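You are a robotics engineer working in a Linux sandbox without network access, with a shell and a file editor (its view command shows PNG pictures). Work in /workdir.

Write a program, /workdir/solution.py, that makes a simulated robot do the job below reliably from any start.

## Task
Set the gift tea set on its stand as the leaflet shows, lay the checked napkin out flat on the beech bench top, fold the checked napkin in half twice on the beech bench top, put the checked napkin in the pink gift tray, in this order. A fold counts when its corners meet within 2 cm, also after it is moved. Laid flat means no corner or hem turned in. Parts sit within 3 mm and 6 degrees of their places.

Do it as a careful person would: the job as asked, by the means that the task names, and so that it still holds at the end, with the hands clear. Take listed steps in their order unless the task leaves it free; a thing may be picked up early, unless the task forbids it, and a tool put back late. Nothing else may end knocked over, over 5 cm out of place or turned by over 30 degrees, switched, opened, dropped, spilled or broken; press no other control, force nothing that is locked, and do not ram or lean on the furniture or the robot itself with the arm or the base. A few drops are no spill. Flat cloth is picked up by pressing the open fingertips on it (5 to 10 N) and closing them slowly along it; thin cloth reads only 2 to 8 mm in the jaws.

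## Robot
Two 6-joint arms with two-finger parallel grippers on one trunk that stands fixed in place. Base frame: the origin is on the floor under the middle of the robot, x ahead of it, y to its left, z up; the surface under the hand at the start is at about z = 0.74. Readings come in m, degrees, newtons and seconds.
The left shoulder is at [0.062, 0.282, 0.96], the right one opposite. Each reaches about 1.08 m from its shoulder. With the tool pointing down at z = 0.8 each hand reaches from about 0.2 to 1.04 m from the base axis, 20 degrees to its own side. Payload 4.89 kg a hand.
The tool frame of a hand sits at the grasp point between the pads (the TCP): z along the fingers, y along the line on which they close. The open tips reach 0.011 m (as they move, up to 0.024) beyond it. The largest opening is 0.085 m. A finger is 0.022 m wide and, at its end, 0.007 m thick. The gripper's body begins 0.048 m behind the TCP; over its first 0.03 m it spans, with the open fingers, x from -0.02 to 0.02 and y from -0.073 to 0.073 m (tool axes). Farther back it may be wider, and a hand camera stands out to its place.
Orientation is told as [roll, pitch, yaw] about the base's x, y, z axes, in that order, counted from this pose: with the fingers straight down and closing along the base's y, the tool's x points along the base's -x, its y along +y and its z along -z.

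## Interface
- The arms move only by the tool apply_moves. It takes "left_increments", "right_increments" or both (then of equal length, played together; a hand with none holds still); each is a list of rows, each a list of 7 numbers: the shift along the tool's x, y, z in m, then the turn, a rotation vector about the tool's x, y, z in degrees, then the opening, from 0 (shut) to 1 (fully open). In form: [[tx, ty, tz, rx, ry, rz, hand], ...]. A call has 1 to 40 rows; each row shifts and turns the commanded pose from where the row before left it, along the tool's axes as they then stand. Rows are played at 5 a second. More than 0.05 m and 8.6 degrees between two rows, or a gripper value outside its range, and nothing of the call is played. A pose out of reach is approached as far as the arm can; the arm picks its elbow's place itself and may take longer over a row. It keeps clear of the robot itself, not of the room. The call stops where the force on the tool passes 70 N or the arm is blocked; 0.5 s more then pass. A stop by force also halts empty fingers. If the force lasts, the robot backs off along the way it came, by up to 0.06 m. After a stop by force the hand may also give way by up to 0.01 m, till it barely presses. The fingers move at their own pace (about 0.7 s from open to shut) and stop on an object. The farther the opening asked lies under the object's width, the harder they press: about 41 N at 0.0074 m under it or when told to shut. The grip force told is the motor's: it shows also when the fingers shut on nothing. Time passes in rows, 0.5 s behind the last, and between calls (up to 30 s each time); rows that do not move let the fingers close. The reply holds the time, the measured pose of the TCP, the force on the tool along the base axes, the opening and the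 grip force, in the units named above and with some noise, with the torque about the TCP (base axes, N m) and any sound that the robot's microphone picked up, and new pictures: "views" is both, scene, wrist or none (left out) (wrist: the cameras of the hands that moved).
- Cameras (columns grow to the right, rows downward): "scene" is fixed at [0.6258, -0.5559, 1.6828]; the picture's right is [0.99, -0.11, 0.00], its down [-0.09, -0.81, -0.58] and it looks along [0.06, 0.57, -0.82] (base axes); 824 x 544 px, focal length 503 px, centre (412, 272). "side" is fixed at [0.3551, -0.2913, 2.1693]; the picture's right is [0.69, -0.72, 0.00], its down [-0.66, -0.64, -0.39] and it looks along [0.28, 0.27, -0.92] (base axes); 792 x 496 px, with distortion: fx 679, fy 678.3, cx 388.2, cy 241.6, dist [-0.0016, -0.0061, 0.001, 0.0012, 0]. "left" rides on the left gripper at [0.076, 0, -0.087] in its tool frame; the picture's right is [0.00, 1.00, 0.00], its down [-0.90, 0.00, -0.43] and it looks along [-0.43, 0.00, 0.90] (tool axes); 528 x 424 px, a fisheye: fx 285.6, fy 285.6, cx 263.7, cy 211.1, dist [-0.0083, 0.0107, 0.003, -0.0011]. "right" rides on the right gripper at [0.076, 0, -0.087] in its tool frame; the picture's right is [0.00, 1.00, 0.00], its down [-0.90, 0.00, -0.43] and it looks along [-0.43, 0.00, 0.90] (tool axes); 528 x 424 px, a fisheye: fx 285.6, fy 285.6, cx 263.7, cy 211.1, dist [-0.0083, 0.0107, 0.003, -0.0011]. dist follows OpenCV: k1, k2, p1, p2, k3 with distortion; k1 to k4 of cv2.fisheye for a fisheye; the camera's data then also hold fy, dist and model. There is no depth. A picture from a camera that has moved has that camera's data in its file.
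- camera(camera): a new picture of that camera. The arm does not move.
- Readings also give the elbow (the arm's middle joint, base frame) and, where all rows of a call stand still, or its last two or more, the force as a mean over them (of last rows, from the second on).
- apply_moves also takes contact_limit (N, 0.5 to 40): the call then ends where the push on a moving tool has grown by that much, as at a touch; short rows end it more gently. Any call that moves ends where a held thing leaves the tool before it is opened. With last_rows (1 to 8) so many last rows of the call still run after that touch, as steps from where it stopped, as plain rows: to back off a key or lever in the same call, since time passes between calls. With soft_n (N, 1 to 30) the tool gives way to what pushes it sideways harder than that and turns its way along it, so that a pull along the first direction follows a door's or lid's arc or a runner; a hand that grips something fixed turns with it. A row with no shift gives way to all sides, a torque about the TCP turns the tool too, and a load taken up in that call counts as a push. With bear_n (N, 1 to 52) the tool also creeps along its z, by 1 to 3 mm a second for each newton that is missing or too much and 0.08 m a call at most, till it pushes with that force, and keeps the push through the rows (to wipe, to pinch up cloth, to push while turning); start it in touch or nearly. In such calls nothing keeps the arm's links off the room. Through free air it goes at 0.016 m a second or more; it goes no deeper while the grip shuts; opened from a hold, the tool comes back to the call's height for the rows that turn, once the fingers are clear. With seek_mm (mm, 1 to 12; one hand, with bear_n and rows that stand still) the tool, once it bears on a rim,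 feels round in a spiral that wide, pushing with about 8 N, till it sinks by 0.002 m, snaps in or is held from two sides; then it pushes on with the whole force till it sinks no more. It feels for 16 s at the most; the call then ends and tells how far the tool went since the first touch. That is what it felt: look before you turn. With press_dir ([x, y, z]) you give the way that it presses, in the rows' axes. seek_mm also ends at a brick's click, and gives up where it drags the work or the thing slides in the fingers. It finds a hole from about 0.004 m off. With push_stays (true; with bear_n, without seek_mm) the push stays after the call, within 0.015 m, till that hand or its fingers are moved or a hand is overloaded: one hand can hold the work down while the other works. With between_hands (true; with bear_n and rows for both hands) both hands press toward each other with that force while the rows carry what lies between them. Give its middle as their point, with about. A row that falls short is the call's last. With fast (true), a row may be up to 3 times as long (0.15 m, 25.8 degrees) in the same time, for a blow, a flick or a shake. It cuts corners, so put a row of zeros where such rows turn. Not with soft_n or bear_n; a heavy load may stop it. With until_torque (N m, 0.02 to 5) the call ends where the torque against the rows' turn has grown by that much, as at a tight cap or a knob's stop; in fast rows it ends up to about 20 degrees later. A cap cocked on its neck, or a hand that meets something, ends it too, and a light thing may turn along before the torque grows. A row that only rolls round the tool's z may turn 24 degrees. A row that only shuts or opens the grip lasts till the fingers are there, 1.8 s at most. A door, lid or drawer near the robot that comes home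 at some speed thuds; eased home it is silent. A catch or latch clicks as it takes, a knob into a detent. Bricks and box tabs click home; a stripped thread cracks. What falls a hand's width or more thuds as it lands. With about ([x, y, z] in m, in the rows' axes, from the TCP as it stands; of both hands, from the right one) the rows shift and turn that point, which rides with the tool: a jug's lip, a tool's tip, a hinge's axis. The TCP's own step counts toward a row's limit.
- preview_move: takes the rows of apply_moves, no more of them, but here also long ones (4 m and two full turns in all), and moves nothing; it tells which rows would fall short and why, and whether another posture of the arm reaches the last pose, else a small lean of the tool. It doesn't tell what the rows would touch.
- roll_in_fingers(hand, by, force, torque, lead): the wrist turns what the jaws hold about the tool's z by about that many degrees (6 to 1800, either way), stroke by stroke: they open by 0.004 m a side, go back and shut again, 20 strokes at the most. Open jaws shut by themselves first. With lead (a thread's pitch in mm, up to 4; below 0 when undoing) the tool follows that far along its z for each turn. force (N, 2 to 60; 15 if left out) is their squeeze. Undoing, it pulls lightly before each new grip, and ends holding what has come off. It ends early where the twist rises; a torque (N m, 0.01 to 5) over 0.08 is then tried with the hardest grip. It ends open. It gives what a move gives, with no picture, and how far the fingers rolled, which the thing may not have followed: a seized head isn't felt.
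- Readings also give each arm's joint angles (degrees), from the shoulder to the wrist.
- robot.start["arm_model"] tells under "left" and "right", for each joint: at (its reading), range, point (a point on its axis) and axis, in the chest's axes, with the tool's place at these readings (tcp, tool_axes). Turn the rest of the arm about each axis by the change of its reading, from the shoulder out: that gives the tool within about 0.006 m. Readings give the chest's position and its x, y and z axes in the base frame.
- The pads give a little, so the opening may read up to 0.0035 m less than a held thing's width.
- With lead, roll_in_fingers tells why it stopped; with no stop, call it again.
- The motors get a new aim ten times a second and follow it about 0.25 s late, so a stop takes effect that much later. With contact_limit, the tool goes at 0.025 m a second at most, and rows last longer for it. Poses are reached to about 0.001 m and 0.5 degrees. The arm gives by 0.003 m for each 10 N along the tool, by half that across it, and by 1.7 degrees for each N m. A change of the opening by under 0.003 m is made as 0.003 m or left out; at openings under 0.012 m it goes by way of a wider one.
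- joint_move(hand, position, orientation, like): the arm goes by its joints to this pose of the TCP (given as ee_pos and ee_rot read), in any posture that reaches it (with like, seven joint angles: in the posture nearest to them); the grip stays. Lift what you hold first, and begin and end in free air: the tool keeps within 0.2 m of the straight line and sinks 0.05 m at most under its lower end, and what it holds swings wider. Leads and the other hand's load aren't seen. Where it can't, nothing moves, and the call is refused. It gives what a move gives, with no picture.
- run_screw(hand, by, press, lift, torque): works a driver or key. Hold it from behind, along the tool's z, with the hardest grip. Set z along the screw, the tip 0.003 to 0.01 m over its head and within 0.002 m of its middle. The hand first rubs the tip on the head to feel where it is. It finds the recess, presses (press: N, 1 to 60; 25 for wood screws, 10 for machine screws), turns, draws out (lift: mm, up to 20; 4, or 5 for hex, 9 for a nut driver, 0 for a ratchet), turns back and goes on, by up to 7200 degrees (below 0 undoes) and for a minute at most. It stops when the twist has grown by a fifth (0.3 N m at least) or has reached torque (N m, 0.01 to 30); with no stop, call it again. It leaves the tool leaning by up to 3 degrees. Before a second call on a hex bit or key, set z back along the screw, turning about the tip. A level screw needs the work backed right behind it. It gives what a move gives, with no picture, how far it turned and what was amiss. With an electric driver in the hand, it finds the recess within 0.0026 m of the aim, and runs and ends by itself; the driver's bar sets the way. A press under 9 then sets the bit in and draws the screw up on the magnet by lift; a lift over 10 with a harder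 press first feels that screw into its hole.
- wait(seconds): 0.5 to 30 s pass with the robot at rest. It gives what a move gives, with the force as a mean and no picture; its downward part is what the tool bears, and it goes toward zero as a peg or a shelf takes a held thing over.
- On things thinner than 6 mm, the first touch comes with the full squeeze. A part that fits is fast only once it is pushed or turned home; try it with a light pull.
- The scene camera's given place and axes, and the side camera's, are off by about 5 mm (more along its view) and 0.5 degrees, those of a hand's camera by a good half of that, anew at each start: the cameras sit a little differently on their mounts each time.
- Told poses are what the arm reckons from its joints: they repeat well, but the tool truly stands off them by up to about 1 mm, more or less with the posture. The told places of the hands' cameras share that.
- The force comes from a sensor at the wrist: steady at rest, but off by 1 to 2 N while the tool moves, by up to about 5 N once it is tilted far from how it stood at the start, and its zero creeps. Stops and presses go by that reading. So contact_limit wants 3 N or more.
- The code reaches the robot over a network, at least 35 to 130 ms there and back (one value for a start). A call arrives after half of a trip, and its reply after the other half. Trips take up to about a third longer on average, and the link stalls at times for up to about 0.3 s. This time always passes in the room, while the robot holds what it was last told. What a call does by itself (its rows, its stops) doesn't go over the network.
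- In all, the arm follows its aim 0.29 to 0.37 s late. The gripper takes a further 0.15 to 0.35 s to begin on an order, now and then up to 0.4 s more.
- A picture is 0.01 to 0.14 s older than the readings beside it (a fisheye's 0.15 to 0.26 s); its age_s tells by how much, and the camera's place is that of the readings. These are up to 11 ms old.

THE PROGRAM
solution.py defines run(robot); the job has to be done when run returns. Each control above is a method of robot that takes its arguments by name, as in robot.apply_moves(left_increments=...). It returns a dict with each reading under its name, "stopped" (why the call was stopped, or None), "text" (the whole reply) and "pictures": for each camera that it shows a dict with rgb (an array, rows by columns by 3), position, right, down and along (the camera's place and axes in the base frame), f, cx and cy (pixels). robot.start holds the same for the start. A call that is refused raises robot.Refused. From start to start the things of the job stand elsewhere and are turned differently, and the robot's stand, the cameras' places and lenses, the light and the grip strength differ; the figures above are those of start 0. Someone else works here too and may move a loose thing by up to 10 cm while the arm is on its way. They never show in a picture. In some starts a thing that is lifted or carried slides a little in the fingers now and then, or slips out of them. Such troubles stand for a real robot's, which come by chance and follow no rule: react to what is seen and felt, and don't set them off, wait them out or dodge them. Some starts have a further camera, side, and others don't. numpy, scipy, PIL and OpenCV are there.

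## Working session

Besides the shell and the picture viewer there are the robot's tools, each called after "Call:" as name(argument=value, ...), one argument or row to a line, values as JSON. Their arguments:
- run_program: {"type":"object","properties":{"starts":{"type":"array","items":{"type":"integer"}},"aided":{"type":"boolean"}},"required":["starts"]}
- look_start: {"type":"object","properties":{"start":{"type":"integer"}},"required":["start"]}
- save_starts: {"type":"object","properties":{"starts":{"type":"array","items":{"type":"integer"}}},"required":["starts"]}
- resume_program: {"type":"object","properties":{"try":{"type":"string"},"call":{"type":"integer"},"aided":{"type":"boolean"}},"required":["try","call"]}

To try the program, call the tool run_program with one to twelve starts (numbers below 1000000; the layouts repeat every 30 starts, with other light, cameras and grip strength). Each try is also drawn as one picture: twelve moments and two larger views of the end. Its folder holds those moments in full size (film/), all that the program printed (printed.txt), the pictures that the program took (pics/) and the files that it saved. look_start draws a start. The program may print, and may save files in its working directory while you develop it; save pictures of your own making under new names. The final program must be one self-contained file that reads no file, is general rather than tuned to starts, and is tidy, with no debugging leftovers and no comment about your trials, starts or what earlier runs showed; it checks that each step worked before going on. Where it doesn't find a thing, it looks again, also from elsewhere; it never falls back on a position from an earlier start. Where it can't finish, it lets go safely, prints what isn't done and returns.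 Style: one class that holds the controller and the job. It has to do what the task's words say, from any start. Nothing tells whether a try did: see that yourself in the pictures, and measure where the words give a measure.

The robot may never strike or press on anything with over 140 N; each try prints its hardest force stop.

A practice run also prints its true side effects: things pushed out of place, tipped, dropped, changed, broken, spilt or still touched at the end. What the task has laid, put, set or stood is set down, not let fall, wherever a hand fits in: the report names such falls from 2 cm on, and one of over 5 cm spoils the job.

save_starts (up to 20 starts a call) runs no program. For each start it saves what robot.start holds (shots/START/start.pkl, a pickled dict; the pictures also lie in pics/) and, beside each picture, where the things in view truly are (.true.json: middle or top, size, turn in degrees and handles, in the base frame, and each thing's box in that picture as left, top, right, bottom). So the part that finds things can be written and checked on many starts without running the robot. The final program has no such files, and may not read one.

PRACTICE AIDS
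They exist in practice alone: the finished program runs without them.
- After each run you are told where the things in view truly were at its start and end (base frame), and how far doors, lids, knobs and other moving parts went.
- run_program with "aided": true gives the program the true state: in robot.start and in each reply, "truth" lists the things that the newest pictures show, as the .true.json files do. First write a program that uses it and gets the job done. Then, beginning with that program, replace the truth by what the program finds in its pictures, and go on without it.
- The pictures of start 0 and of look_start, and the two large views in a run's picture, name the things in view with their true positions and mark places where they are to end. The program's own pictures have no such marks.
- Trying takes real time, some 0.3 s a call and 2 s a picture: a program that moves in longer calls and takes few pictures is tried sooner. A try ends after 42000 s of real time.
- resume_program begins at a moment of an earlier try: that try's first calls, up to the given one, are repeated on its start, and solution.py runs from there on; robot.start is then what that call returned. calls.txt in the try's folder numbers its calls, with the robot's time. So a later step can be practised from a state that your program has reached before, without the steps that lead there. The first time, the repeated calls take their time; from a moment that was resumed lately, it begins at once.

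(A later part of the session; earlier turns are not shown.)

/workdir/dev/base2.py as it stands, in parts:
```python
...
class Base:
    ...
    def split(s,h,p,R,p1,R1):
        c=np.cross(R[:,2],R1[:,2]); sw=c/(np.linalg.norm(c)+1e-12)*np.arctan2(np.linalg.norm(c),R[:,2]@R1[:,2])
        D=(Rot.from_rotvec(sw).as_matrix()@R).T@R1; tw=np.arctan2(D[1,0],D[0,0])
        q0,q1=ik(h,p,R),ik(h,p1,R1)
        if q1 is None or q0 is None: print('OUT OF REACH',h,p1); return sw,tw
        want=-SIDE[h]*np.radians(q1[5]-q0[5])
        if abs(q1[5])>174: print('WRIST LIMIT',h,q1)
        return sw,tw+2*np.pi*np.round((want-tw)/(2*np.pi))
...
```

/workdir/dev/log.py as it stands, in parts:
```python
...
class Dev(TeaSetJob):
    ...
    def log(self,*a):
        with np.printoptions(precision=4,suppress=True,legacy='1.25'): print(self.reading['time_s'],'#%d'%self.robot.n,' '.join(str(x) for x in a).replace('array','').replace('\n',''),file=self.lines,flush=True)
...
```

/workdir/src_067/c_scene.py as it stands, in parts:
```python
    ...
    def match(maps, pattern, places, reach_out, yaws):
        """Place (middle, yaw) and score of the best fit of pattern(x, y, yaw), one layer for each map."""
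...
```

```bash
cd /workdir && sed -n 95,125p runs/068_start27/log.txt | cut -c1-260; sed -n 215,236p runs/068_start27/calls.txt | cut -c1-330; cat src/e_tray.py
```

```text
456.2 #207 REL arc 106,231,5 109,239,9 111,234,9 111,242,13 max 14 top 33
459.7 #209 NAP loaded [[560, -265, 5], [568, -261, 9], [564, -260, 9], [572, -260, 13]] [4, 6, 8, 9, 10, 15] 0.25
459.7 #209 REL loaded -3,-5,5 0,1,9 1,-2,9 1,5,13 max 15 top 30
462.7 #211 shot 41 right look/see_napkin/see_folded ([[560, -265, 5], [568, -261, 9], [564, -260, 9], [572, -260, 13]], 0.25)
462.7 #211 folded (([0.1487, 0.148 , 0.1523, 0.1455]), ([0.0012, 0.0036, 0.0066, 0.003 ]), ([0.0015, 0.0015, 0.0015, 0.0015]))
473.3 #216 NAP stroked [[560, -264, 5], [567, -260, 6], [563, -259, 6], [569, -258, 10]] [4, 5, 6, 7, 8, 12] 0.25
473.3 #216 REL stroked 104,230,5 108,237,6 109,233,6 110,239,10 max 12 top 26
477.6 #218 shot 42 right look/put_in_tray/pack_napkin ([[560, -264, 5], [567, -260, 6], [563, -259, 6], [569, -258, 10]], 0.25)
480.6 #220 shot 43 right look/see_napkin/see_folded ([[560, -264, 5], [567, -260, 6], [563, -259, 6], [569, -258, 10]], 0.25)
483.5 #222 shot 44 right look/see_closely/see_folded ([[560, -264, 5], [567, -260, 6], [563, -259, 6], [569, -258, 10]], 0.25)
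486.0 #224 shot 45 right look/see_closely/see_folded ([[560, -264, 5], [567, -260, 6], [563, -259, 6], [569, -258, 10]], 0.25)
486.0 #224 folded (([0.1465, 0.151 , 0.1479, 0.1493]), ([0.0008, 0.002 , 0.0066, 0.0011]), ([0.0009, 0.0009, 0.0009, 0.0009]))
489.0 #226 shot 46 right look/see_napkin/see_folded ([[560, -264, 5], [567, -260, 6], [563, -259, 6], [569, -258, 10]], 0.25)
489.0 #226 folded (([0.1488, 0.148 , 0.1515, 0.1459]), ([0.0013, 0.0018, 0.0075, 0.0026]), ([0.0015, 0.0015, 0.0015, 0.0015]))
496.8 #229 TROUBLE step 3 a move was stopped: stopped in row 6 (right hand): the force on the tool passed its limit at 106 N (the readings are from after the stop); the commanded pose is now the measured one
501.9 #232 shot 47 right look/see_napkin/see_folded ([[550, -345, 117], [589, -332, 99], [657, -348, 347], [648, -343, 363]], 0.13)
501.9 #232 folded (([0.0375, 0.0434, 0.0273, 0.0495]), ([0.003 , 0.0073, 0.0121, 0.0137]), ([0.0487, 0.0487, 0.0487, 0.0487]))
501.9 #232 TROUBLE step 3 the napkin's edges do not meet
504.2 #234 shot 48 right look/see_tray/slide_tray ([[557, -334, 31], [579, -333, 17], [637, -343, 269], [627, -338, 284]], 0.12)
514.6 #237 tray grip 0.0093 24.8
525.5 #242 shot 49 right look/see_tray/slide_tray ([[785, -293, 36], [822, -319, 26], [834, -353, 273], [836, -351, 291]], 0.1)
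528.4 #244 shot 50 right look/see_napkin/lay_out ([[841, -327, 121], [844, -373, 107], [834, -413, 350], [848, -421, 359]], 0.1)
528.4 #244 area 0.03 None
528.4 #244 draw [ 0.647  -0.4768  0.742 ] -0.7710546404978741 True 90
531.8 #246 shot 51 right pinch/draw_out/lay_out ([[728, -353, 1], [772, -413, 33], [647, -456, 105], [650, -452, 123]], 0.3)
531.8 #246 TROUBLE the napkin is not where it was seen
534.6 #248 shot 52 right look/see_napkin/lay_out ([[625, -441, 118], [654, -482, 103], [706, -471, 349], [708, -481, 379]], 0.12)
538.3 #250 shot 53 left overview/see_napkin/lay_out ([[433, -176, 104], [427, -227, 85], [472, -240, 329], [476, -251, 358]], 0.1)
538.3 #251 shot 54 right overview/see_napkin/lay_out ([[423, -177, 105], [425, -228, 85], [472, -240, 329], [476, -251, 358]], 0.1)
541.3 #253 shot 55 left overview/see_napkin/lay_out ([[604, -232, 82], [647, -265, 72], [686, -241, 322], [680, -252, 350]], 0.11)
541.3 #254 shot 56 right overview/see_napkin/lay_out ([[611, -225, 82], [650, -264, 72], [686, -241, 322], [680, -252, 350]], 0.1)
215 473.3 s apply_moves
216 473.4 s camera
217 477.6 s apply_moves
218 477.6 s camera
219 480.6 s apply_moves
220 480.7 s camera
221 483.5 s apply_moves
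222 483.6 s camera
223 486.0 s apply_moves
224 486.1 s camera
225 489.0 s apply_moves
226 489.1 s camera
227 492.2 s apply_moves
228 495.1 s apply_moves
229 496.8 s apply_moves
230 499.1 s apply_moves
231 501.9 s apply_moves
232 501.9 s camera
233 504.2 s apply_moves
234 504.3 s camera
235 508.5 s apply_moves
236 510.9 s apply_moves

    # ------------------------------------------------------------------ the tray

    @staticmethod
    def touching(point, axes, opening=0.0):
        """Pose with the middle of the fingertips over the point and the lower fingertip at its height."""
        tips = gripper_points(opening, 1)[:18] @ axes[2]
        return level(point - tip_reach(opening) * axes[:, 2], point[2] - tips.min()), axes

    def clear(self, poses, opening=0.2, tray=True):
        """Whether the grippers at these poses keep off the tea set, the board, the leaflet and the tray."""
        boxes = [(self.stand, (*STAND[:2], 0.085), 0.015), (self.board, BOARD, 0.005)] + [(self.tray, TRAY, 0.006)] * tray
        for p, axes in poses.values():
            points = p + gripper_points(opening, 0.02) @ axes.T
            if (self.leaflet_gap(points) < 0.01).any() or any(box_gap(points, *box[:2]).min() < box[2] for box in boxes):
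                return False
        return True

    def see_tray(self):
        picture = self.look(["right"], self.tray[0], 0.36, (180, 135, 225, 90, 270), (10, 25, 40))
        found = (self.find_tray([picture]) if picture else None) or self.find_tray(self.overview())
        if found is None:
            raise Trouble("the tray was not found")
        self.tray = found[0], self.tray[1] + (found[1] - self.tray[1] + 45) % 90 - 45

    def slide_tray(self, middle, yaw, walls=(180, 270, 90)):
        """Takes the tray by one of these walls and slides it to that place; notes where it stood when first taken."""
        for _ in range(5):
            self.see_tray()
            if np.linalg.norm(self.tray[0] - middle) < 0.018 and abs(yaw - self.tray[1]) < 8:
                return
            for wall, side in itertools.product(walls, (-90, 90)):
                start, end = (self.touching(c + (TRAY[0] - 0.003) * heading(a + wall) + 0.011 * UP, tool(heading(a + wall + side)))
                              for c, a in (self.tray, (middle, yaw)))
                stations = [{"right": pose} for pose in (self.aloft(start, BENCH + 0.05), start, end)]
                if self.carriable(stations) and self.clear(stations[1], 0.4, tray=False):
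                    break
            else:
                raise Trouble("the tray is out of reach")
            self.travel(stations[0], 0.4)
            if not self.go("right", self.to(*start), step=0.005, contact_limit=4):
                self.go("right", self.to(opening=0.1, rows=4), self.to(opening=0.02), self.to(rows=3))
                self.log('tray grip',self.width('right'),self.reading['right_gripper_force'])
                if self.reading["right_gripper_force"] > 3:
                    self.tray_home, self.tray = self.tray_home or self.tray, (middle, yaw)
                    with contextlib.suppress(Trouble):
                        self.go("right", self.to(*end), step=0.015, degrees=4)
                self.go("right", self.to(opening=0.25), self.to(rows=3))
            self.go("right", self.to(self.pose("right")[0] + 0.04 * UP), step=0.02)
        raise Trouble("the tray could not be moved to its place")

    def carriable(self, stations):
        """Whether the way is free and the tools roll the short way round on it."""
        return self.passable([stations[0], *stations]) and all(
            abs(turns(hand, a[hand], b[hand])[1]) < 175 for a, b in zip(stations, stations[1:]) for hand in b)
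```

```bash
cd /workdir && cat src/a_head.py src/c_scene.py
```

```text
"""Sets the gift tea set on its stand, then lays out, folds and trays the checked napkin."""
import contextlib
import functools
import itertools

import cv2
import numpy as np
from scipy.ndimage import gaussian_filter1d, map_coordinates
from scipy.optimize import least_squares, minimize
from scipy.spatial.transform import Rotation

UP = np.array([0.0, 0.0, 1.0])
SIDE = {"left": 1, "right": -1}
OTHER = {"left": "right", "right": "left"}

# The robot: lengths in m, openings as fractions of the widest one.
JAWS = 0.085
TIP = 0.024
CAMERA = np.array([0.076, 0.0, -0.087])
JOINT_LOW = np.array([-165, -42, 16, -60, 22, -170])
JOINT_HIGH = np.array([165, 105, 154, 265, 158, 170])
LINK_RADII = np.array([0.06, 0.06, 0.05, 0.05, 0.05, 0.045, 0.035, 0.035, 0.02])
PAD_EDGES = np.array([[[12.4, 42.6, -21.3], [12.4, 42.6, 1.7]], [[8.9, 43.1, 10.7], [8.9, 47.6, 10.7]],
                      [[-4.6, 42.6, 10.7], [6.4, 42.6, 10.7]]]) / 1000

# The things of the job: half length, half width and height.
BENCH = 0.74
STAND = (0.1, 0.058, 0.014)
BOARD = (0.115, 0.07, 0.013)
TRAY = (0.11, 0.11, 0.022)
NAPKIN = 0.297
SHIFTS = (0.0, 0.07, -0.07)
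GATHER = 0.036
VARIANT = {}
SEATS = np.array([[0.0, 0.0245], [-0.072, -0.0315], [-0.024, -0.0315], [0.024, -0.0315], [0.072, -0.0315]])
SEAT_RADII = np.array([0.0194, 0.0157, 0.0157, 0.0157, 0.0157])


def unit(v):
    v = np.asarray(v, float)
    return v / (np.linalg.norm(v) + 1e-12)


def level(v, z=0.0):
    """The point over or under v at the height z."""
    return np.array([v[0], v[1], z], float)


def heading(degrees):
    return np.array([np.cos(np.radians(degrees)), np.sin(np.radians(degrees)), 0.0])


def bearing_of(v):
    return np.degrees(np.arctan2(v[1], v[0]))


def angle(a, b):
    return np.degrees(np.arccos(np.clip(unit(a) @ unit(b), -1, 1)))


def turn(axis, degrees):
    return Rotation.from_rotvec(unit(axis) * np.radians(degrees)).as_matrix()


def swing(a, b):
    """The shortest turn that takes the direction a to b, as a rotation vector."""
    return unit(np.cross(a, b)) * np.radians(angle(a, b))


def tool(camera_side, toward=UP, lean=0.0):
    """Axes of a tool that points down, its body then leaned toward a level direction."""
    x = unit(level(camera_side))
    axes = np.column_stack([x, np.cross(-UP, x), -UP])
    return turn(np.cross(UP, toward), lean) @ axes if lean else axes


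def project(picture, points):
    """Pixels at which a hand camera shows the points."""
    q = (points - picture["position"]) @ picture["axes"]
    r = np.hypot(q[..., 0], q[..., 1]) + 1e-12
    t = np.arctan2(r, q[..., 2])
    k, t2 = picture["dist"], t * t
    scale = t * (1 + t2 * (k[0] + t2 * (k[1] + t2 * (k[2] + t2 * k[3])))) / r
    return q[..., :2] * scale[..., None] * picture["focal"] + picture["centre"]


def tones(image, blur=0.7):
    """Blueness, greenness and brightness of an image in which the beech is grey."""
    red, green, blue = np.log(cv2.GaussianBlur(image, (0, 0), blur) + 4).transpose(2, 0, 1)
    return blue - red, green - red - 0.45 * (blue - red), green


def grown(mask, cells):
    """The mask grown, or below zero shrunk, by so many cells."""
    size = 2 * int(round(abs(cells))) + 1
    disc = cv2.getStructuringElement(cv2.MORPH_ELLIPSE, (size, size))
    return (cv2.dilate if cells > 0 else cv2.erode)(mask.astype(np.uint8), disc) > 0


def blobs(mask, least):
    """The connected parts of a mask that have at least so many cells, largest first."""
    _, labels, stats, _ = cv2.connectedComponentsWithStats(mask.astype(np.uint8))
    areas = stats[1:, cv2.CC_STAT_AREA]
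    return [labels == i + 1 for i in np.argsort(-areas) if areas[i] >= least]


def rectangle(points):
    """Middle, yaw and side lengths of the least rectangle round these points of the bench."""
    middle, sides, yaw = cv2.minAreaRect((points[:, :2] * 1000).astype(np.float32))
    return level(middle) / 1000 + BENCH * UP, yaw, np.array(sides) / 1000


def box_gap(points, place, size):
    """Distance of the points from a box that stands on the bench at place (middle, yaw); below zero inside."""
    local = (points - place[0]) @ turn(UP, place[1])
    out = np.abs(local - [0, 0, size[2] - 1]) - [size[0], size[1], 1]
    return np.linalg.norm(np.maximum(out, 0), axis=-1) + np.minimum(out.max(-1), 0)


def arm(hand, p, axes):
    """Joint angles and link segments of the arm that holds its tool there; None out of reach."""
    side, z = SIDE[hand], axes[:, 2]
    base, wrist = np.array([0.06, 0.42 * side, 0.96]), p - 0.242 * z
    w = wrist - base
    radius = np.hypot(w[0], w[1])
    if radius < 0.15:
        return None
    pan = np.arctan2(w[1], w[0]) + side * np.arcsin(0.134 / radius)
    out = np.array([np.cos(pan), np.sin(pan), 0.0])
    inward = side * np.array([out[1], -out[0], 0.0])
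    bend = unit(np.cross(inward, z)) * side
    u, v = w @ out - 0.1 * bend @ out, w[2] - 0.1 * bend[2]
    cosine = (u * u + v * v - 0.425 ** 2 - 0.392 ** 2) / (2 * 0.425 * 0.392)
    if abs(cosine) > 0.99:
        return None
    elbow = np.arccos(cosine)
    shoulder = np.arctan2(u, v) - np.arctan2(0.392 * np.sin(elbow), 0.425 + 0.392 * cosine)
    joints = np.degrees([-side * pan, shoulder, elbow, shoulder + elbow + np.arctan2(bend[2], bend @ out),
                         np.arccos(z @ inward), side * np.arctan2(-axes[:, 1] @ bend, -axes[:, 0] @ bend)])
    joints[3] = (joints[3] + 76) % 360 - 76
    knee, cuff = base + 0.425 * (np.sin(shoulder) * out + np.cos(shoulder) * UP), base + u * out + v * UP
    links = [(base + 0.138 * inward, knee + 0.138 * inward), (knee + 0.16 * inward, knee), (knee, cuff),
             (cuff, cuff + 0.134 * inward), (wrist - 0.1 * bend, wrist), (wrist, p - 0.1 * z),
             (p + axes @ CAMERA, p + axes @ [-0.04, 0, -0.1]),
             (p + axes @ [0, -0.04, -0.05], p + axes @ [0, 0.04, -0.05]), (p - 0.05 * z, p)]
    return joints, np.array(links)


def link_points(links):
    steps = np.linspace(0, 1, 7)[None, :, None]
    return (links[:, :1] + (links[:, 1:] - links[:, :1]) * steps).reshape(-1, 3), np.repeat(LINK_RADII, 7)


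def arm_gap(links, others):
    (a, ra), (b, rb) = link_points(links), link_points(others)
    return (np.linalg.norm(a[:, None] - b, axis=-1) - ra[:, None] - rb).min()


def reach(hand, p, axes):
    """Like arm, but None also where a joint is near its end."""
    found = arm(hand, p, axes)
    return found if found and (found[0] > JOINT_LOW).all() and (found[0] < JOINT_HIGH).all() else None


def tip_reach(opening):
    return np.interp(opening, [0, 0.15, 0.3, 0.45, 0.6, 0.8, 1], [23.9, 24.4, 23.7, 22.8, 20.7, 16.7, 10.9]) / 1000


def gripper_sections(opening):
    """Cross-sections of one finger and its links: inner y, outer y, half width in x, z (tool axes)."""
    a, z = opening * JAWS / 2, tip_reach(opening)
    return np.array([[a, a + 0.008, 0.011, z], [a, a + 0.009, 0.011, z - 0.02], [a, a + 0.014, 0.011, z - 0.037],
                     [a, a + 0.031, 0.0135, z - 0.045], [a * 0.7, a + 0.033, 0.0195, z - 0.056],
                     [0, 0.06 + 0.013 * opening, 0.02, -0.062], [0, 0.05, 0.038, -0.08], [0, 0.045, 0.045, -0.2]])


def gripper_points(opening, spacing=0.006):
    """Points on the gripper and on its camera, in tool axes."""
    sections, points = gripper_sections(opening), []
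    for a, b in zip(sections, sections[1:]):
        for t in np.linspace(0, 1, min(5, 2 + int((a[3] - b[3]) / spacing)))[:-1]:
            inner, outer, half, z = a + t * (b - a)
            points += [(x * half, s * y, z) for x in (-1, 0, 1) for y in np.linspace(inner, outer, 3) for s in (-1, 1)]
    box = CAMERA + np.array(list(itertools.product((-0.015, 0.02), (-0.022, 0, 0.022), (-0.03, 0.01))))
    return np.vstack([points, box])


def gripper_gap(balls, p, axes, opening):
    """Least distance of the balls (x, y, z, radius) from the gripper, for each of its poses."""
    q = (balls[:, :3] - p[:, None]) @ axes
    *sizes, heights = gripper_sections(opening)[::-1].T
    inner, outer, half = (np.interp(q[..., 2], heights, size) for size in sizes)
    x, y = np.abs(q[..., 0]), np.abs(q[..., 1])
    out = np.stack([x - half, np.maximum(inner - y, y - outer), q[..., 2] - heights[-1]], -1)
    gap = np.linalg.norm(np.maximum(out, 0), axis=-1) + np.minimum(out.max(-1), 0)
    return (np.minimum(gap, np.linalg.norm(q - CAMERA, axis=-1) - 0.035) - balls[:, 3]).min(-1, initial=1.0)


def joined(frame, pose):
    """A pose (or many) that is given within a frame, in the frame's surroundings."""
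    return frame[0] + pose[0] @ frame[1].T, frame[1] @ pose[1]


def within(frame, pose):
    return (pose[0] - frame[0]) @ frame[1], frame[1].T @ pose[1]


def between(hand, start, goal, fractions):
    """Poses on the way from start to goal; the tool rolls the way its last joint can go."""
    (p, axes), (p1, axes1) = start, goal
    tilt, roll = turns(hand, start, goal)
    return [(p + f * (p1 - p), Rotation.from_rotvec(tilt * f).as_matrix() @ axes @ turn(UP, roll * f))
            for f in fractions]


def turns(hand, start, goal):
    tilt = swing(start[1][:, 2], goal[1][:, 2])
    rest = (Rotation.from_rotvec(tilt).as_matrix() @ start[1]).T @ goal[1]
    roll = np.degrees(np.arctan2(rest[1, 0], rest[0, 0]))
    a, b = arm(hand, *start), arm(hand, *goal)
    if a and b:
        roll += 360 * np.round((SIDE[hand] * (a[0][5] - b[0][5]) - roll) / 360)
    return tilt, roll



    # ------------------------------------------------------------------ the bench and what is on it

    def overview(self, shift=0.0):
        """Four pictures that cover the near part of the bench."""
        pictures = []
        for x, tilt in ((0.43, 0), (0.76, 20)):
            targets = {"left": np.array([x, 0.33 + shift, BENCH]), "right": np.array([x, -0.22 + shift, BENCH])}
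            self.travel({hand: self.viewpoint(targets[hand], 0.42, 180, tilt) for hand in SIDE}, 1.0)
            pictures += [self.shoot(hand) for hand in SIDE]
        return pictures

    def balance_colours(self, pictures):
        """Scales each camera's colours so that the beech comes out grey."""
        for hand in SIDE:
            own = [picture for picture in pictures if picture["hand"] == hand]
            image, seen, _ = self.plan_view(own, (0.46, 0.2 * SIDE[hand] - 0.15), (0.85, 0.2 * SIDE[hand] + 0.4), 0.005)
            ratios = np.log((image[seen] + 1) / (image[seen][:, 1:2] + 1))
            warm = ratios[:, 2] < np.median(ratios[:, 2]) + 0.1
            gains = np.exp(-np.median(ratios[warm], 0)).astype(np.float32)
            self.balance[hand] = self.balance[hand] * gains
            for picture in own:
                picture["rgb"] = picture["rgb"] * gains

    def survey(self):
        for shift in SHIFTS:
            pictures = self.overview(shift)
            self.balance_colours(pictures)
            for hand in SIDE:
                self.calibrate([picture for picture in pictures if picture["hand"] == hand])
            if self.read_bench(pictures):
                return pictures
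        raise Trouble("the bench, the stand or the tray was not found")

    def read_bench(self, pictures):
        cell = 0.003
        image, seen, places = self.plan_view(pictures, (0.2, -0.7), (1.1, 0.8), cell)
        blue, green, _ = tones(image)
        xs, ys = places[:, 0, 0], places[0, :, 1]
        self.front = self.bench_edge(xs, np.where(seen, blue, 0.5)[:, (ys > -0.3) & (ys < 0.55)])
        self.right_edge = self.bench_edge(ys, np.where(seen, blue, 0.5)[(xs > self.front) & (xs < self.front + 0.45)].T)
        on_bench = seen & (places[..., 0] > self.front) & (places[..., 1] > self.right_edge)
        cloth = self.cloth_mask(image, on_bench, cell)
        self.napkin = places[cloth].mean(0) if cloth.any() else None
        self.heap = np.insert(places[::4, ::4][cloth[::4, ::4]] + 0.005 * UP, 3, 0.012, axis=1)
        paper = on_bench & ~grown(cloth, 3) & (blue > 0.3) & (green > -0.12) & (places[..., 0] > self.front + 0.36)
        paper &= (places[..., 1] > self.right_edge + 0.2) & (places[..., 1] < self.right_edge + 1.1)
        for blob in blobs(grown(grown(paper, -2), 2), 0.01 / cell ** 2)[:1]:
            self.leaflet = self.foot_line(places[blob])
        self.tray = self.find_tray(pictures)
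        self.stand = self.find_stand(pictures)
        self.board = self.find_board(pictures) if self.stand else None
        return None not in (self.tray, self.stand, self.board)

    @staticmethod
    def bench_edge(positions, blue):
        """The position in its first half at which a blueness map drops most steeply from the floor's tone to the beech's."""
        profile = np.clip(np.percentile(blue, 35, axis=1), -0.1, 0.6)
        drop = gaussian_filter1d((profile[:-6] - profile[6:]) * (profile[6:] < 0.15), 1.5)[:len(profile) // 2]
        return positions[3 + drop.argmax()] + 0.009

    @staticmethod
    def foot_line(points):
        """Middle, backward direction and half length of the edge on which the leaflet stands."""
        hull = cv2.approxPolyDP(cv2.convexHull(points[:, :2].astype(np.float32)), 0.004, True)[:, 0]
        edges = [(level(a, BENCH), level(b, BENCH)) for a, b in zip(hull, np.roll(hull, -1, 0))]
        a, b = max(edges, key=lambda e: (e[0][1] - e[1][1]) - 0.7 * abs(e[0][0] - e[1][0]))
        length = np.linalg.norm(b - a)
        return (a + b) / 2, np.cross(UP, unit(b - a)), max(length / 2, 0.42 - length / 2)

    def find_tray(self, pictures):
        cell = 0.002
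        image, seen, places = self.plan_view(pictures, (0.2, -0.7), (1.2, 0.3), cell, BENCH + TRAY[2])
        pink = grown(grown(seen & (tones(image)[1] < -0.11), 2), -2)
        for blob in blobs(pink, 0.004 / cell ** 2)[:2]:
            middle, yaw, sides = rectangle(places[blob])
            if np.abs(sides - 2 * TRAY[0]).max() < 0.025:
                ray = min((middle - picture["position"] for picture in pictures), key=np.linalg.norm)
                for axis, side in zip((heading(yaw), heading(yaw + 90)), sides):
                    middle += axis * np.clip(ray @ axis / 0.15, -1, 1) * (side / 2 - TRAY[0])
                return middle, (yaw + 45) % 90 - 45
        return None

    @staticmethod
    def match(maps, pattern, places, reach_out, yaws):
        """Place (middle, yaw) and score of the best fit of pattern(x, y, yaw), one layer for each map."""
        cell = places[1, 0, 0] - places[0, 0, 0]
        n = int(reach_out / cell)
        x, y = np.mgrid[-n:n + 1, -n:n + 1] * cell
        best = (-np.inf, None)
        for yaw in yaws:
            c, s, _ = heading(yaw)
            layers = pattern(c * x + s * y, c * y - s * x, yaw)
            score = sum(cv2.filter2D(m.astype(np.float32), -1, layer.astype(np.float32), borderType=cv2.BORDER_CONSTANT)
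                        for m, layer in zip(maps, layers))
            i = np.unravel_index(score.argmax(), score.shape)
            if score[i] > best[0]:
                best = (score[i], (level(places[i], BENCH), float(yaw)))
        return best

    def find_stand(self, pictures):
        """The stand is a pale sheet with five dark seats."""
        image, seen, places = self.plan_view(pictures, (self.front, -0.2), (self.front + 0.45, 0.75), 0.003, BENCH + STAND[2])
        blue, green, bright = tones(image, 1.2)
        dark = np.clip(cv2.morphologyEx(bright, cv2.MORPH_BLACKHAT, np.ones((17, 17))) / 0.5, 0, 1) * seen
        pale = np.clip(blue / 0.25, 0, 1) * (blue < 0.9) * (green > -0.12) * seen

        def pattern(x, y, _):
            seat = np.any([np.hypot(x - u, y - v) < r - 0.002 for (u, v), r in zip(SEATS, SEAT_RADII)], 0)
            sheet = (np.abs(x) < STAND[0]) & (np.abs(y) < STAND[1])
            around = (np.abs(x) < STAND[0] + 0.012) & (np.abs(y) < STAND[1] + 0.012) & ~sheet
            return seat / seat.sum() - (sheet & ~seat) / (sheet & ~seat).sum(), 0.5 * (sheet / sheet.sum() - around / around.sum())

        score, place = self.match((dark, pale), pattern, places, 0.135, np.arange(0, 360, 3))
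        self.scores = [score]
        return place if score > 0.45 else None

    def find_board(self, pictures):
        """The board has the bench's colour, so it is found by the shade outside its four edges."""
        rises = 0
        for picture in pictures:
            image, seen, places = self.plan_view([picture], (self.front + 0.1, -0.1), (self.front + 0.5, 0.7), 0.002, BENCH + BOARD[2])
            blue, green, bright = tones(image, 0.6)
            wood = grown(seen, -3) & grown((blue < 0.3) & (np.abs(green) < 0.1), -2) & (box_gap(places, self.stand, STAND) > 0.008)
            slopes = [cv2.blur(slope * wood, size) for slope, size in zip(np.gradient(bright), ((5, 1), (1, 5)))]
            rises = np.maximum(rises, [np.clip((sign * slope - 0.015) / 0.06, 0, 1) for slope in slopes for sign in (1, -1)])

        def pattern(x, y, _):
            def edge(across, along, length):
                weight = (np.exp(-(across / 0.0025) ** 2) - 0.25 * np.exp(-((across - 0.01) / 0.005) ** 2)) * (np.abs(along) < length)
                return weight / weight[weight > 0].sum()
            return [edge(BOARD[1] - sign * y, x, BOARD[0]) for sign in (1, -1)] + [edge(BOARD[0] + sign * x, y, BOARD[1]) for sign in (1, -1)]

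        score, place = self.match(rises, pattern, places, 0.14, np.arange(66, 115, 1.5))
        self.scores.append(score)
        return place if score > 0.6 else None

    @staticmethod
    def cloth_mask(image, where, cell):
        """The napkin: what is paler than beech close to blue checks."""
        blue, green, _ = tones(image, 0.7)
        bluer = cv2.morphologyEx(blue, cv2.MORPH_TOPHAT, np.ones((2 * int(0.008 / cell) + 1,) * 2))
        checks = grown(where & (blue > 0.68) & (bluer > 0.15) & (green > -0.15), 0.013 / cell)
        mask = where & checks & (blue > 0.27) & (green > -0.15)
        found = blobs(grown(grown(mask, 1), -1), 0.0012 / cell ** 2)
        if not found:
            return np.zeros_like(where)
        outlines, _ = cv2.findContours(found[0].astype(np.uint8), cv2.RETR_EXTERNAL, cv2.CHAIN_APPROX_NONE)
        return cv2.fillPoly(np.zeros(mask.shape, np.uint8), outlines, 1) > 0
```

```bash
cd /workdir && cat > dev/t_close.py <<'EOF'
import sys,re,glob,ast,numpy as np
np.set_printoptions(linewidth=200,suppress=True)
for run in sys.argv[1:]:
  for f in sorted(glob.glob(f'runs/{run}_start*/log.txt')):
    L=open(f).read().split('\n')
    for i,l in enumerate(L):
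        if re.match(r'\S+ #\d+ close \[',l):
            nums=np.array([float(x) for x in re.findall(r'-?\d+\.\d*(?:e-?\d+)?',l.split('close',1)[1])])
            P=nums[:12].reshape(4,3)*1000; lack=nums[12:16]*1000
            n=L[i+1]
            if 'NAP close' not in n: continue
            C=np.array(ast.literal_eval(n[n.index('[['):n.index(']]')+2]),float)
            out=[]
            for k in range(4):
                c=C[np.linalg.norm(C[:,:2]-P[k,:2],axis=1).argmin()]
                u=(P[k-1]-P[k])[:2];v=(P[(k+1)%4]-P[k])[:2];u/=np.linalg.norm(u);v/=np.linalg.norm(v)
                d=c[:2]-P[k,:2]
                out.append('%s %4.1f:%3d,%3d,z%-2d'%('F' if P[k,0]>P[:,0].mean() else 'N',lack[k],d@u,d@v,c[2]))
            print(f[5:-8].ljust(12),l.split()[1].ljust(5),' | '.join(out),n.split()[-1])
EOF
python3 dev/t_close.py 068
```

```text
068_start1   #243  F  5.2:  2,  1,z1  | N  9.8:  5,  4,z9  | N  6.9:  8,  3,z1  | F  5.8:  5,  6,z7  0.98
068_start11  #264  N  7.0:  5,  2,z1  | N 10.2: 14,  9,z15 | F 11.7:  8,  7,z4  | F 12.6: 12,-10,z1  0.95
068_start11  #283  N  6.3:  6,  2,z1  | N 10.4: 15,  9,z15 | F 11.3:  7,  7,z4  | F 13.0: 12, -8,z1  0.95
068_start11  #338  N  8.9: -1,  7,z1  | N 13.7: 11,  9,z3  | F 12.1:  3, 11,z1  | F 12.6:  5,  9,z4  0.97
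068_start11  #360  N  7.3: -3,  7,z1  | N 17.3: 11, 13,z4  | F 10.9:  2,  9,z1  | F  9.8:  3,  7,z6  0.96
068_start11  #379  N  7.6: -4,  7,z1  | N 17.9: 11, 14,z1  | F 10.5:  2,  9,z1  | F  9.6:  3,  6,z6  0.96
068_start11  #398  N  7.4: -3,  7,z1  | N 12.8:  8, 12,z5  | F 10.0:  2,  9,z1  | F  9.5:  2,  6,z6  0.97
068_start14  #90   N  0.3:  0, -2,z1  | N  1.6: -2,  2,z1  | F  9.1:  4,  6,z1  | F  7.6:  5,  3,z9  0.99
068_start14  #363  F 11.3:  8,  5,z1  | N  5.9:  2,  5,z1  | N  1.5:  0,  0,z1  | F 15.2:  9, 11,z11 0.98
068_start14  #382  F 11.8:  5,  4,z1  | N  7.1:  2,  2,z1  | N  1.7:  2,  0,z1  | F 13.3:  9, 10,z4  0.99
068_start16  #85   F 10.6: 12,  3,z9  | N  1.8:  1, -1,z2  | N  3.2:  0,  1,z1  | F 11.8:  6,  6,z1  0.98
068_start16  #212  N  4.4:  0, -2,z1  | N  5.4:  4, -1,z1  | F  5.0:  4,  6,z7  | F  9.5:  7,  7,z6  1.0
068_start16  #338  F  9.2:  6,  7,z5  | N  8.5:  3,  1,z1  | N  6.6:  4,  1,z1  | F 14.4: 13, 10,z6  0.98
068_start16  #355  F  9.4:  6,  7,z5  | N  8.3:  3,  1,z1  | N  7.1:  4,  1,z1  | F  8.6:  8,  8,z7  0.98
068_start16  #461  F  9.3:  5,  5,z1  | N  5.8:  0,  3,z3  | N  6.8:  5,  3,z7  | F  8.7:  7,  5,z3  0.99
068_start19  #73   N  1.0:  0, -5,z3  | N  2.5:  3,  0,z5  | F 10.0:  9,  5,z3  | F 19.4: 26, 19,z1  0.97
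068_start19  #92   N  1.6: -1, -5,z4  | N  2.7:  4,  0,z5  | F 10.4:  8,  6,z3  | F 20.8: 26, 21,z1  0.97
068_start19  #111  N  1.4:  0, -4,z3  | N  2.3:  4,  0,z5  | F 10.5:  8,  6,z3  | F 21.7: 28, 22,z1  0.97
068_start19  #130  N  1.0:  0, -4,z3  | N  2.5:  5,  0,z5  | F  9.7:  8,  5,z3  | F 21.8: 28, 21,z1  0.97
068_start19  #180  F  9.8:  6,  2,z1  | N 10.4:  6,  9,z12 | N  8.1:  6,  4,z1  | F  4.3:  4,  2,z7  1.0
068_start20  #77   F 22.6: 29, 26,z3  | N  1.1: -2, -1,z2  | N  3.6:  0,  1,z11 | F 10.2:  5,  8,z1  0.97
068_start20  #92   N  0.4: -1, -1,z2  | N  3.2:  0,  0,z11 | F 10.2:  5,  8,z1  | F 22.1: 26, 24,z1  0.97
068_start20  #144  N  7.6:  0,  7,z9  | N  7.4:  4,  2,z8  | F  8.4:  7,  4,z1  | F 11.0: 10,  7,z1  0.99
068_start25  #126  F 11.0:  9,  4,z3  | N  7.6:  5,  0,z1  | N  7.4:  3,  3,z1  | F 15.7:  7, 12,z1  0.98
068_start25  #145  F 10.7:  8,  4,z3  | N  7.6:  6,  0,z1  | N  8.3:  5,  3,z1  | F 12.8:  6,  8,z1  0.99
068_start27  #112  F  9.8:  6,  4,z1  | N  1.4: -2,  0,z1  | N  8.5:  1,  7,z3  | F 14.0:  4, 12,z1  0.98
068_start27  #127  F  8.3:  5,  5,z1  | N  0.9: -3,  1,z1  | N  8.0:  1,  7,z3  | F 14.1:  6, 11,z1  0.97
068_start3   #110  N  6.2:  5,  3,z4  | N  9.3:  4,  8,z8  | F  5.8: -1,  6,z1  | F  6.0:  4,  1,z10 0.99
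068_start4   #98   F 10.2:  5,  9,z1  | N  8.6:  4,  6,z8  | N  8.1:  3,  6,z9  | F 16.0: 10, 11,z17 0.98
068_start4   #113  F  9.9:  5,  8,z1  | N  8.5:  4,  7,z8  | N  8.1:  3,  6,z9  | F  9.6:  4,  6,z1  0.98
068_start6   #706  F 12.0:  8,  8,z1  | N 12.8:  4, 23,z9  | N  3.6:  3,  3,z9  | F 15.0:  9, 10,z1  0.97
068_start6   #727  F 11.1:  7,  7,z1  | N 12.7:  5, 19,z1  | N  3.3:  3,  2,z9  | F 12.1:  8,  8,z1  0.97
068_start9   #71   F 15.6: 18, 10,z1  | N  0.7:  1, -1,z1  | N  1.2:  0,  0,z2  | F 15.0:  4,  9,z1  0.97
068_start9   #92   F 16.1: 20,  9,z1  | N  0.2:  1, -1,z1  | N  2.0:  0,  0,z2  | F 15.3:  5, 10,z1  0.97
068_start9   #107  F 15.1: 16, 12,z1  | N  0.5:  0, -3,z1  | N  0.5:  0, -1,z3  | F 13.9:  6, 10,z1  0.99
```

```bash
cd /workdir && for s in 9 14 6 25 11; do echo "== $s"; grep -E "NAP (flat|released|before) |offset|pinched|^.{0,14} flat " runs/068_start$s/log.txt | tail -7 | cut -c1-200; done; cat dev/t_bias.py; python3 dev/t_bias.py 068
```

```text
== 9
221.1 #108 flat [[ 0.7083 -0.0197  0.742 ] [ 0.4119 -0.0303  0.742 ] [ 0.4241 -0.3174  0.742 ] [ 0.7157 -0.3194  0.742 ]]
221.1 #109 NAP flat [[412, -27, 1], [423, -317, 3], [709, -309, 1], [696, -37, 1]] [272, 284, 286, 290, 391, 410] 0.99
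226.4 #111 offset right [-0.009   0.0104  0.    ]
226.4 #112 offset left [-0.0092 -0.0099  0.    ]
236.9 #115 pinched {'right': 0.002, 'left': 0.0024}
246.1 #118 NAP released [[413, -25, 1], [429, -315, 1], [409, -306, 13], [422, -49, 8]] [25, 27, 257, 266, 281, 290] 0.53
308.3 #146 NAP before [[420, -265, 1], [424, -555, 0], [402, -549, 7], [411, -270, 9]] [13, 24, 279, 285, 285, 290] 0.54
== 14
854.1 #383 flat [[ 0.6836  0.1277  0.742 ] [ 0.3927  0.1036  0.742 ] [ 0.4073 -0.1879  0.742 ] [ 0.7027 -0.1696  0.742 ]]
854.1 #384 NAP flat [[680, 122, 1], [693, -160, 4], [407, -185, 1], [395, 101, 1]] [282, 286, 286, 287, 396, 411] 0.99
861.8 #386 offset right [-0.0109  0.01    0.    ]
861.8 #387 offset left [-0.0042 -0.0072  0.    ]
872.2 #390 pinched {'right': 0.0023, 'left': 0.002}
881.4 #393 NAP released [[387, 95, 8], [421, -178, 17], [412, -184, 1], [402, 103, 1]] [18, 19, 275, 280, 282, 287] 0.5
952.5 #425 NAP before [[400, -123, 5], [408, -400, 3], [407, -401, -4], [416, -119, 1]] [7, 17, 277, 278, 281, 282] 0.5
== 6
1661.4 #728 flat [[ 0.6961  0.0314  0.742 ] [ 0.4075  0.0243  0.742 ] [ 0.4051 -0.2698  0.742 ] [ 0.6993 -0.2625  0.742 ]]
1661.4 #729 NAP flat [[689, 24, 1], [413, 5, 1], [408, -266, 9], [691, -254, 1]] [271, 277, 278, 283, 380, 404] 0.97
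1670.5 #731 offset right [-0.0091  0.0089  0.    ]
1670.5 #732 offset left [-0.0072 -0.0079  0.    ]
1681.1 #735 pinched {'right': 0.002, 'left': 0.002}
1690.3 #738 NAP released [[420, 11, 18], [422, 4, 1], [409, -264, 9], [428, -250, 11]] [18, 24, 254, 261, 268, 275] 0.5
1757.5 #768 NAP before [[418, -171, 11], [424, -187, 1], [413, -455, -2], [421, -452, 8]] [13, 20, 265, 268, 281, 284] 0.5
== 25
322.9 #146 flat [[ 0.7546  0.1159  0.742 ] [ 0.4628  0.1021  0.742 ] [ 0.4671 -0.1911  0.742 ] [ 0.7648 -0.179   0.742 ]]
322.9 #147 NAP flat [[751, 107, 3], [469, 102, 1], [470, -186, 1], [758, -171, 1]] [278, 282, 288, 288, 398, 406] 0.99
330.1 #149 offset right [-0.0087  0.008   0.    ]
330.1 #150 offset left [-0.0067 -0.0086  0.    ]
340.8 #153 pinched {'right': 0.0024, 'left': 0.0016}
350.1 #156 NAP released [[475, 81, 23], [475, 100, 1], [473, -189, 1], [484, -175, 17]] [24, 29, 256, 271, 276, 289] 0.5
418.1 #186 NAP before [[470, -78, 8], [479, -73, 1], [472, -355, -4], [474, -355, 6]] [10, 12, 277, 277, 282, 282] 0.5
== 11
927.3 #399 flat [[ 0.4706  0.1112  0.742 ] [ 0.4601 -0.184   0.742 ] [ 0.7557 -0.1822  0.742 ] [ 0.7589  0.1088  0.742 ]]
927.3 #400 NAP flat [[753, -173, 1], [473, -176, 5], [467, 104, 1], [752, 106, 6]] [279, 280, 280, 285, 397, 398] 0.97
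934.5 #402 offset right [-0.0054  0.0087  0.    ]
934.5 #403 offset left [-0.0074 -0.0036  0.    ]
945.3 #406 pinched {'right': 0.0016, 'left': 0.0019}
954.6 #409 NAP released [[478, -167, 18], [472, -174, 3], [474, 102, 1], [489, 102, 13]] [18, 19, 269, 270, 276, 277] 0.5
1024.4 #439 NAP before [[478, -401, 11], [478, -402, -3], [475, -127, 1], [486, -123, 3]] [12, 14, 274, 275, 278, 279] 0.49
import sys,glob,re,ast,numpy as np,itertools
np.set_printoptions(precision=0,suppress=True,linewidth=200)
def arr(s): return np.array([float(x) for x in re.findall(r'-?\d+\.?\d*(?:e-?\d+)?',s)])
for run in sys.argv[1:]:
  for d in sorted(glob.glob(f'/workdir/runs/{run}_start*')):
    L=open(d+'/log.txt').read().split('\n'); 
    for i,l in enumerate(L):
        if re.search(r'#\d+ flat ',l):
            P=arr(l.split(' flat ')[1]).reshape(4,3)[:,:2]*1000
            C=np.array(ast.literal_eval(re.search(r'(\[\[.*\]\])',L[i+1])[1]),float)
            e=P.mean(0)-C[:,:2].mean(0); o='%s e=%s z=%s'%(d.split('/')[-1].replace('start',''),e,C[:,2].max())
            k=0
            for m in L[i+2:]:
                if 'TROUBLE' in m or 'NAP before' in m or ' shoved' in m: break
                if ' shot ' in m and 'see_folded' in m: S=np.array(ast.literal_eval(re.search(r'(\[\[.*\]\])',m)[1]),float)
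                if ' folded ' in m and 'None' not in m:
                    v=arr(m.split(' folded ')[1]); moved=np.argsort(-np.abs(S[:,0]-C[:,0]))[:2]; sg=np.sign((S-C)[moved[0],0]); out=[]
                    for a in sorted(moved,key=lambda a:-S[a,1]):
                        b=min(set(range(4))-set(moved),key=lambda b:abs(S[b,1]-S[a,1])); q=S[a]-S[b]; out.append('%3d,%3d,%2d'%(q[0]*sg,q[1],q[2]))
                    k+=1; o+=' | '+' '.join(out)
                    if k==2: o+=' %s %s %d %s'%(v[:4]*1000,v[6:8]*1000,v[8]*1000,'FN'[int(sg>0)])
            print(o)
068_1 e=[-0. -2.] z=9.0 |   3, -3, 0  -1,  1, 6 |   4, -3, 2  -1,  1, 1 [296. 146. 294. 149.] [14.  8.] 5 F |   4, -3, 2  -2, -4, 6
068_11 e=[-4. -2.] z=15.0
068_11 e=[ 0. -2.] z=6.0 | -15,  0,12  -6,  7,15 | -10,  5, 2  -1,  4,12 [299. 144. 290. 153.] [10. 15.] 6 F | -11,  4, 2   0,  1,14
068_14 e=[ 1. -0.] z=9.0
068_14 e=[ 3. -1.] z=4.0 |  15, -8, 7  -9,  6,16 |  16, -5, 4   0,  2, 6 [298. 147. 298. 153.] [11. 17.] 2 F |  16, -4, 4  -1,  1, 7
068_16 e=[2. 1.] z=9.0
068_16 e=[ 3. -2.] z=7.0 |  15,-30,26 -55,  8,17 |  11, -8,29 -53,  4,11 [302. 133. 288. 132.] [6. 5.] 2 F
068_16 e=[ 3. -1.] z=7.0
068_16 e=[ 2. -0.] z=7.0 |  -5, -6,16 -10, 11, 4 |   1,  1,11  -9,  6,-2 [299. 148. 292. 148.] [ 9. 10.] 2 F |   2,  1,12  -7,  4, 2
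068_19 e=[-1.  2.] z=12.0 |   1,  1, 5  -6, 11,10 |   1,  0, 3   3,  0, 0 [297. 145. 295. 150.] [10. 12.] 2 F |   1,  0, 4   2,  0, 3
068_20 e=[3. 2.] z=9.0 |  -3,  0, 0 -17, 17, 9 |  -1, -1, 0  -1, -1, 1 [298. 146. 294. 148.] [12.  9.] 1 F |  -2,  0, 1  -1, -2, 2
068_25 e=[ 0. -1.] z=3.0 |   0,-19,22 -11, 14,16 |   9, -5, 7  -2,  2, 5 [295. 150. 292. 147.] [11. 10.] 8 F |   9, -5, 7  -2,  0,10
068_27 e=[ 2. -1.] z=3.0 | -21,-15,11   6, 17,11 |  -8, -4, 7  12,  6, 8 [299. 144. 290. 150.] [ 6. 11.] 2 F |  -9, -5, 7  11,  1, 9
068_3 e=[-4. -0.] z=10.0 |   3,  1, 4   4, 16,10 |   2,  3, 1  10,  4, 4 [299. 147. 291. 149.] [9. 8.] 2 F |   2,  2, 1  10,  3, 7
068_4 e=[1. 0.] z=9.0 |  -3, -6,10  -6, 11, 6 |   0,  1, 6   3,  1, 0 [297. 149. 295. 147.] [10.  8.] 3 F |  -1,  0, 6   2,  1, 1
068_6 e=[2. 4.] z=9.0 |   2,  7,17 -19, 14, 2 |   6, 16,10  -7,  4, 6 [296. 147. 293. 146.] [10.  6.] 2 F |   6, 16,10  -8,  3,10
068_9 e=[5. 1.] z=3.0 |  -9,-24, 7  20,  9,12 |   9, -5, 6  21,  5, 7 [302. 150. 292. 159.] [11.  9.] 1 F |   9, -5, 8  22,  6, 7
```

```bash
cd /workdir && cat dev/t_raw.py; cat dev/t_z.py; grep -E "shot .*(look/fold_second|look/put_in_tray)" runs/068_start*/log.txt | cut -c1-170
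```

```text
# raw hand pictures: usage t_raw.py RUN cols scale k k k
exec(open('/workdir/dev/off.py').read())
j,P=shots(sys.argv[1]); s=float(sys.argv[3])
save('sc',[cv2.resize(P[int(k)]['rgb']*210/np.percentile(P[int(k)]['rgb'],95),None,fx=s,fy=s) for k in sys.argv[4:]],int(sys.argv[2]))
# close looks: usage t_z.py SIZE CALLER RUN...   (last picture of look called by CALLER; CALLER+ for all of them)
exec(open('/workdir/dev/off.py').read())
ims=[]; N=int(sys.argv[1]); who=sys.argv[2].split(',')
for run in sys.argv[3:]:
  for d in sorted(glob.glob(f'/workdir/runs/{run}*')):
    r=d.split('/')[-1]; j,P=shots(r)
    for w in who:
      Q=[p for p in P if p['by'][:2]==['look',w.rstrip('+')]]
      for p in Q if w[-1]=='+' else Q[-1:]:
        n=p['truth'].get('checked napkin'); c=np.array(n[0]['centre']); size=0.12
        u,v=project(p,c); R=int(size/np.linalg.norm(c-p['position'])*285)
        im=cv2.getRectSubPix(p['rgb'].astype(np.float32),(2*R,2*R),(float(u),float(v))); im=cv2.resize(im*210/np.percentile(im,95),(N,N),interpolation=cv2.INTER_CUBIC)
        cv2.putText(im,r.replace('start',''),(3,15),0,0.5,(255,255,255)); ims.append(im)
save('sc',ims,max(1,1520//N))
runs/068_start1/log.txt:770.8 #302 shot 54 right look/fold_second/pack_napkin ([[501, -227, 5], [502, -221, 8], [500, -224, 15], [505, -225, 4]], 0.25)
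runs/068_start1/log.txt:860.6 #338 shot 60 right look/put_in_tray/pack_napkin ([[720, -266, 10], [716, -263, 13], [717, -266, 20], [724, -265, 8]], 0.27)
runs/068_start11/log.txt:1063.1 #455 shot 93 right look/fold_second/pack_napkin ([[456, -98, 1], [452, -105, 10], [455, -105, 1], [460, -95, 1]], 0.25)
runs/068_start11/log.txt:1150.8 #491 shot 99 right look/put_in_tray/pack_napkin ([[707, -154, 5], [704, -156, 14], [706, -160, 5], [711, -150, 5]], 0.26)
runs/068_start14/log.txt:990.2 #441 shot 74 right look/fold_second/pack_napkin ([[398, -123, 2], [406, -122, 3], [400, -117, 13], [413, -119, 1]], 0.26)
runs/068_start14/log.txt:1078.2 #477 shot 80 right look/put_in_tray/pack_napkin ([[613, -161, 7], [621, -162, 7], [609, -160, 17], [625, -158, 5]], 0.25)
runs/068_start16/log.txt:1161.5 #518 shot 98 right look/fold_second/pack_napkin ([[354, -122, 5], [355, -119, 8], [351, -122, 7], [359, -124, 1]], 0.26)
runs/068_start16/log.txt:1247.2 #554 shot 104 right look/put_in_tray/pack_napkin ([[567, -160, 9], [566, -160, 11], [563, -162, 10], [571, -160, 5]], 0.26)
runs/068_start19/log.txt:509.8 #235 shot 54 right look/fold_second/pack_napkin ([[345, -278, 4], [350, -265, 7], [349, -268, 8], [346, -280, 2]], 0.26)
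runs/068_start19/log.txt:594.5 #271 shot 60 right look/put_in_tray/pack_napkin ([[562, -317, 6], [562, -314, 11], [560, -321, 13], [566, -316, 5]], 0.25)
runs/068_start20/log.txt:446.3 #203 shot 41 right look/fold_second/pack_napkin ([[405, -226, 2], [405, -217, 2], [406, -219, 3], [403, -225, 1]], 0.27)
runs/068_start20/log.txt:533.5 #239 shot 47 right look/put_in_tray/pack_napkin ([[621, -272, 5], [622, -268, 5], [620, -273, 8], [631, -267, 5]], 0.26)
runs/068_start25/log.txt:457.4 #202 shot 39 right look/fold_second/pack_napkin ([[468, -76, 1], [478, -74, 1], [467, -77, 8], [467, -74, 1]], 0.25)
runs/068_start25/log.txt:544.0 #238 shot 45 right look/put_in_tray/pack_napkin ([[666, -112, 5], [678, -110, 5], [661, -119, 12], [663, -113, 5]], 0.25)
runs/068_start27/log.txt:391.6 #182 shot 36 right look/fold_second/pack_napkin ([[357, -219, 1], [358, -219, 2], [355, -216, 2], [359, -214, 5]], 0.26)
runs/068_start27/log.txt:477.6 #218 shot 42 right look/put_in_tray/pack_napkin ([[560, -264, 5], [567, -260, 6], [563, -259, 6], [569, -258, 10]], 0.25)
runs/068_start3/log.txt:377.3 #167 shot 32 right look/fold_second/pack_napkin ([[411, -172, 1], [405, -170, 3], [409, -163, 2], [411, -166, 4]], 0.25)
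runs/068_start3/log.txt:467.0 #203 shot 38 right look/put_in_tray/pack_napkin ([[620, -214, 5], [619, -212, 6], [619, -210, 6], [623, -212, 8]], 0.26)
runs/068_start4/log.txt:377.1 #170 shot 34 right look/fold_second/pack_napkin ([[469, -120, 3], [468, -116, 5], [469, -119, 5], [471, -122, 1]], 0.27)
runs/068_start4/log.txt:462.9 #206 shot 40 right look/put_in_tray/pack_napkin ([[665, -165, 6], [662, -166, 10], [660, -172, 8], [676, -163, 5]], 0.25)
runs/068_start6/log.txt:1796.0 #784 shot 122 right look/fold_second/pack_napkin ([[413, -171, 4], [423, -188, 0], [409, -171, 4], [425, -180, 3]], 0.26)
runs/068_start6/log.txt:1881.1 #820 shot 128 right look/put_in_tray/pack_napkin ([[600, -186, 8], [613, -208, 5], [594, -189, 6], [610, -198, 7]], 0.27)
runs/068_start9/log.txt:346.7 #162 shot 38 right look/fold_second/pack_napkin ([[398, -240, 1], [398, -232, 5], [383, -233, 1], [382, -240, 3]], 0.26)
runs/068_start9/log.txt:433.4 #198 shot 44 right look/put_in_tray/pack_napkin ([[623, -317, 5], [626, -308, 9], [606, -313, 8], [610, -318, 8]], 0.27)
```

```bash
cd /workdir && OMP_NUM_THREADS=1 python3 dev/t_z.py 380 put_in_tray 068 && echo ok
```

```text
ok
```

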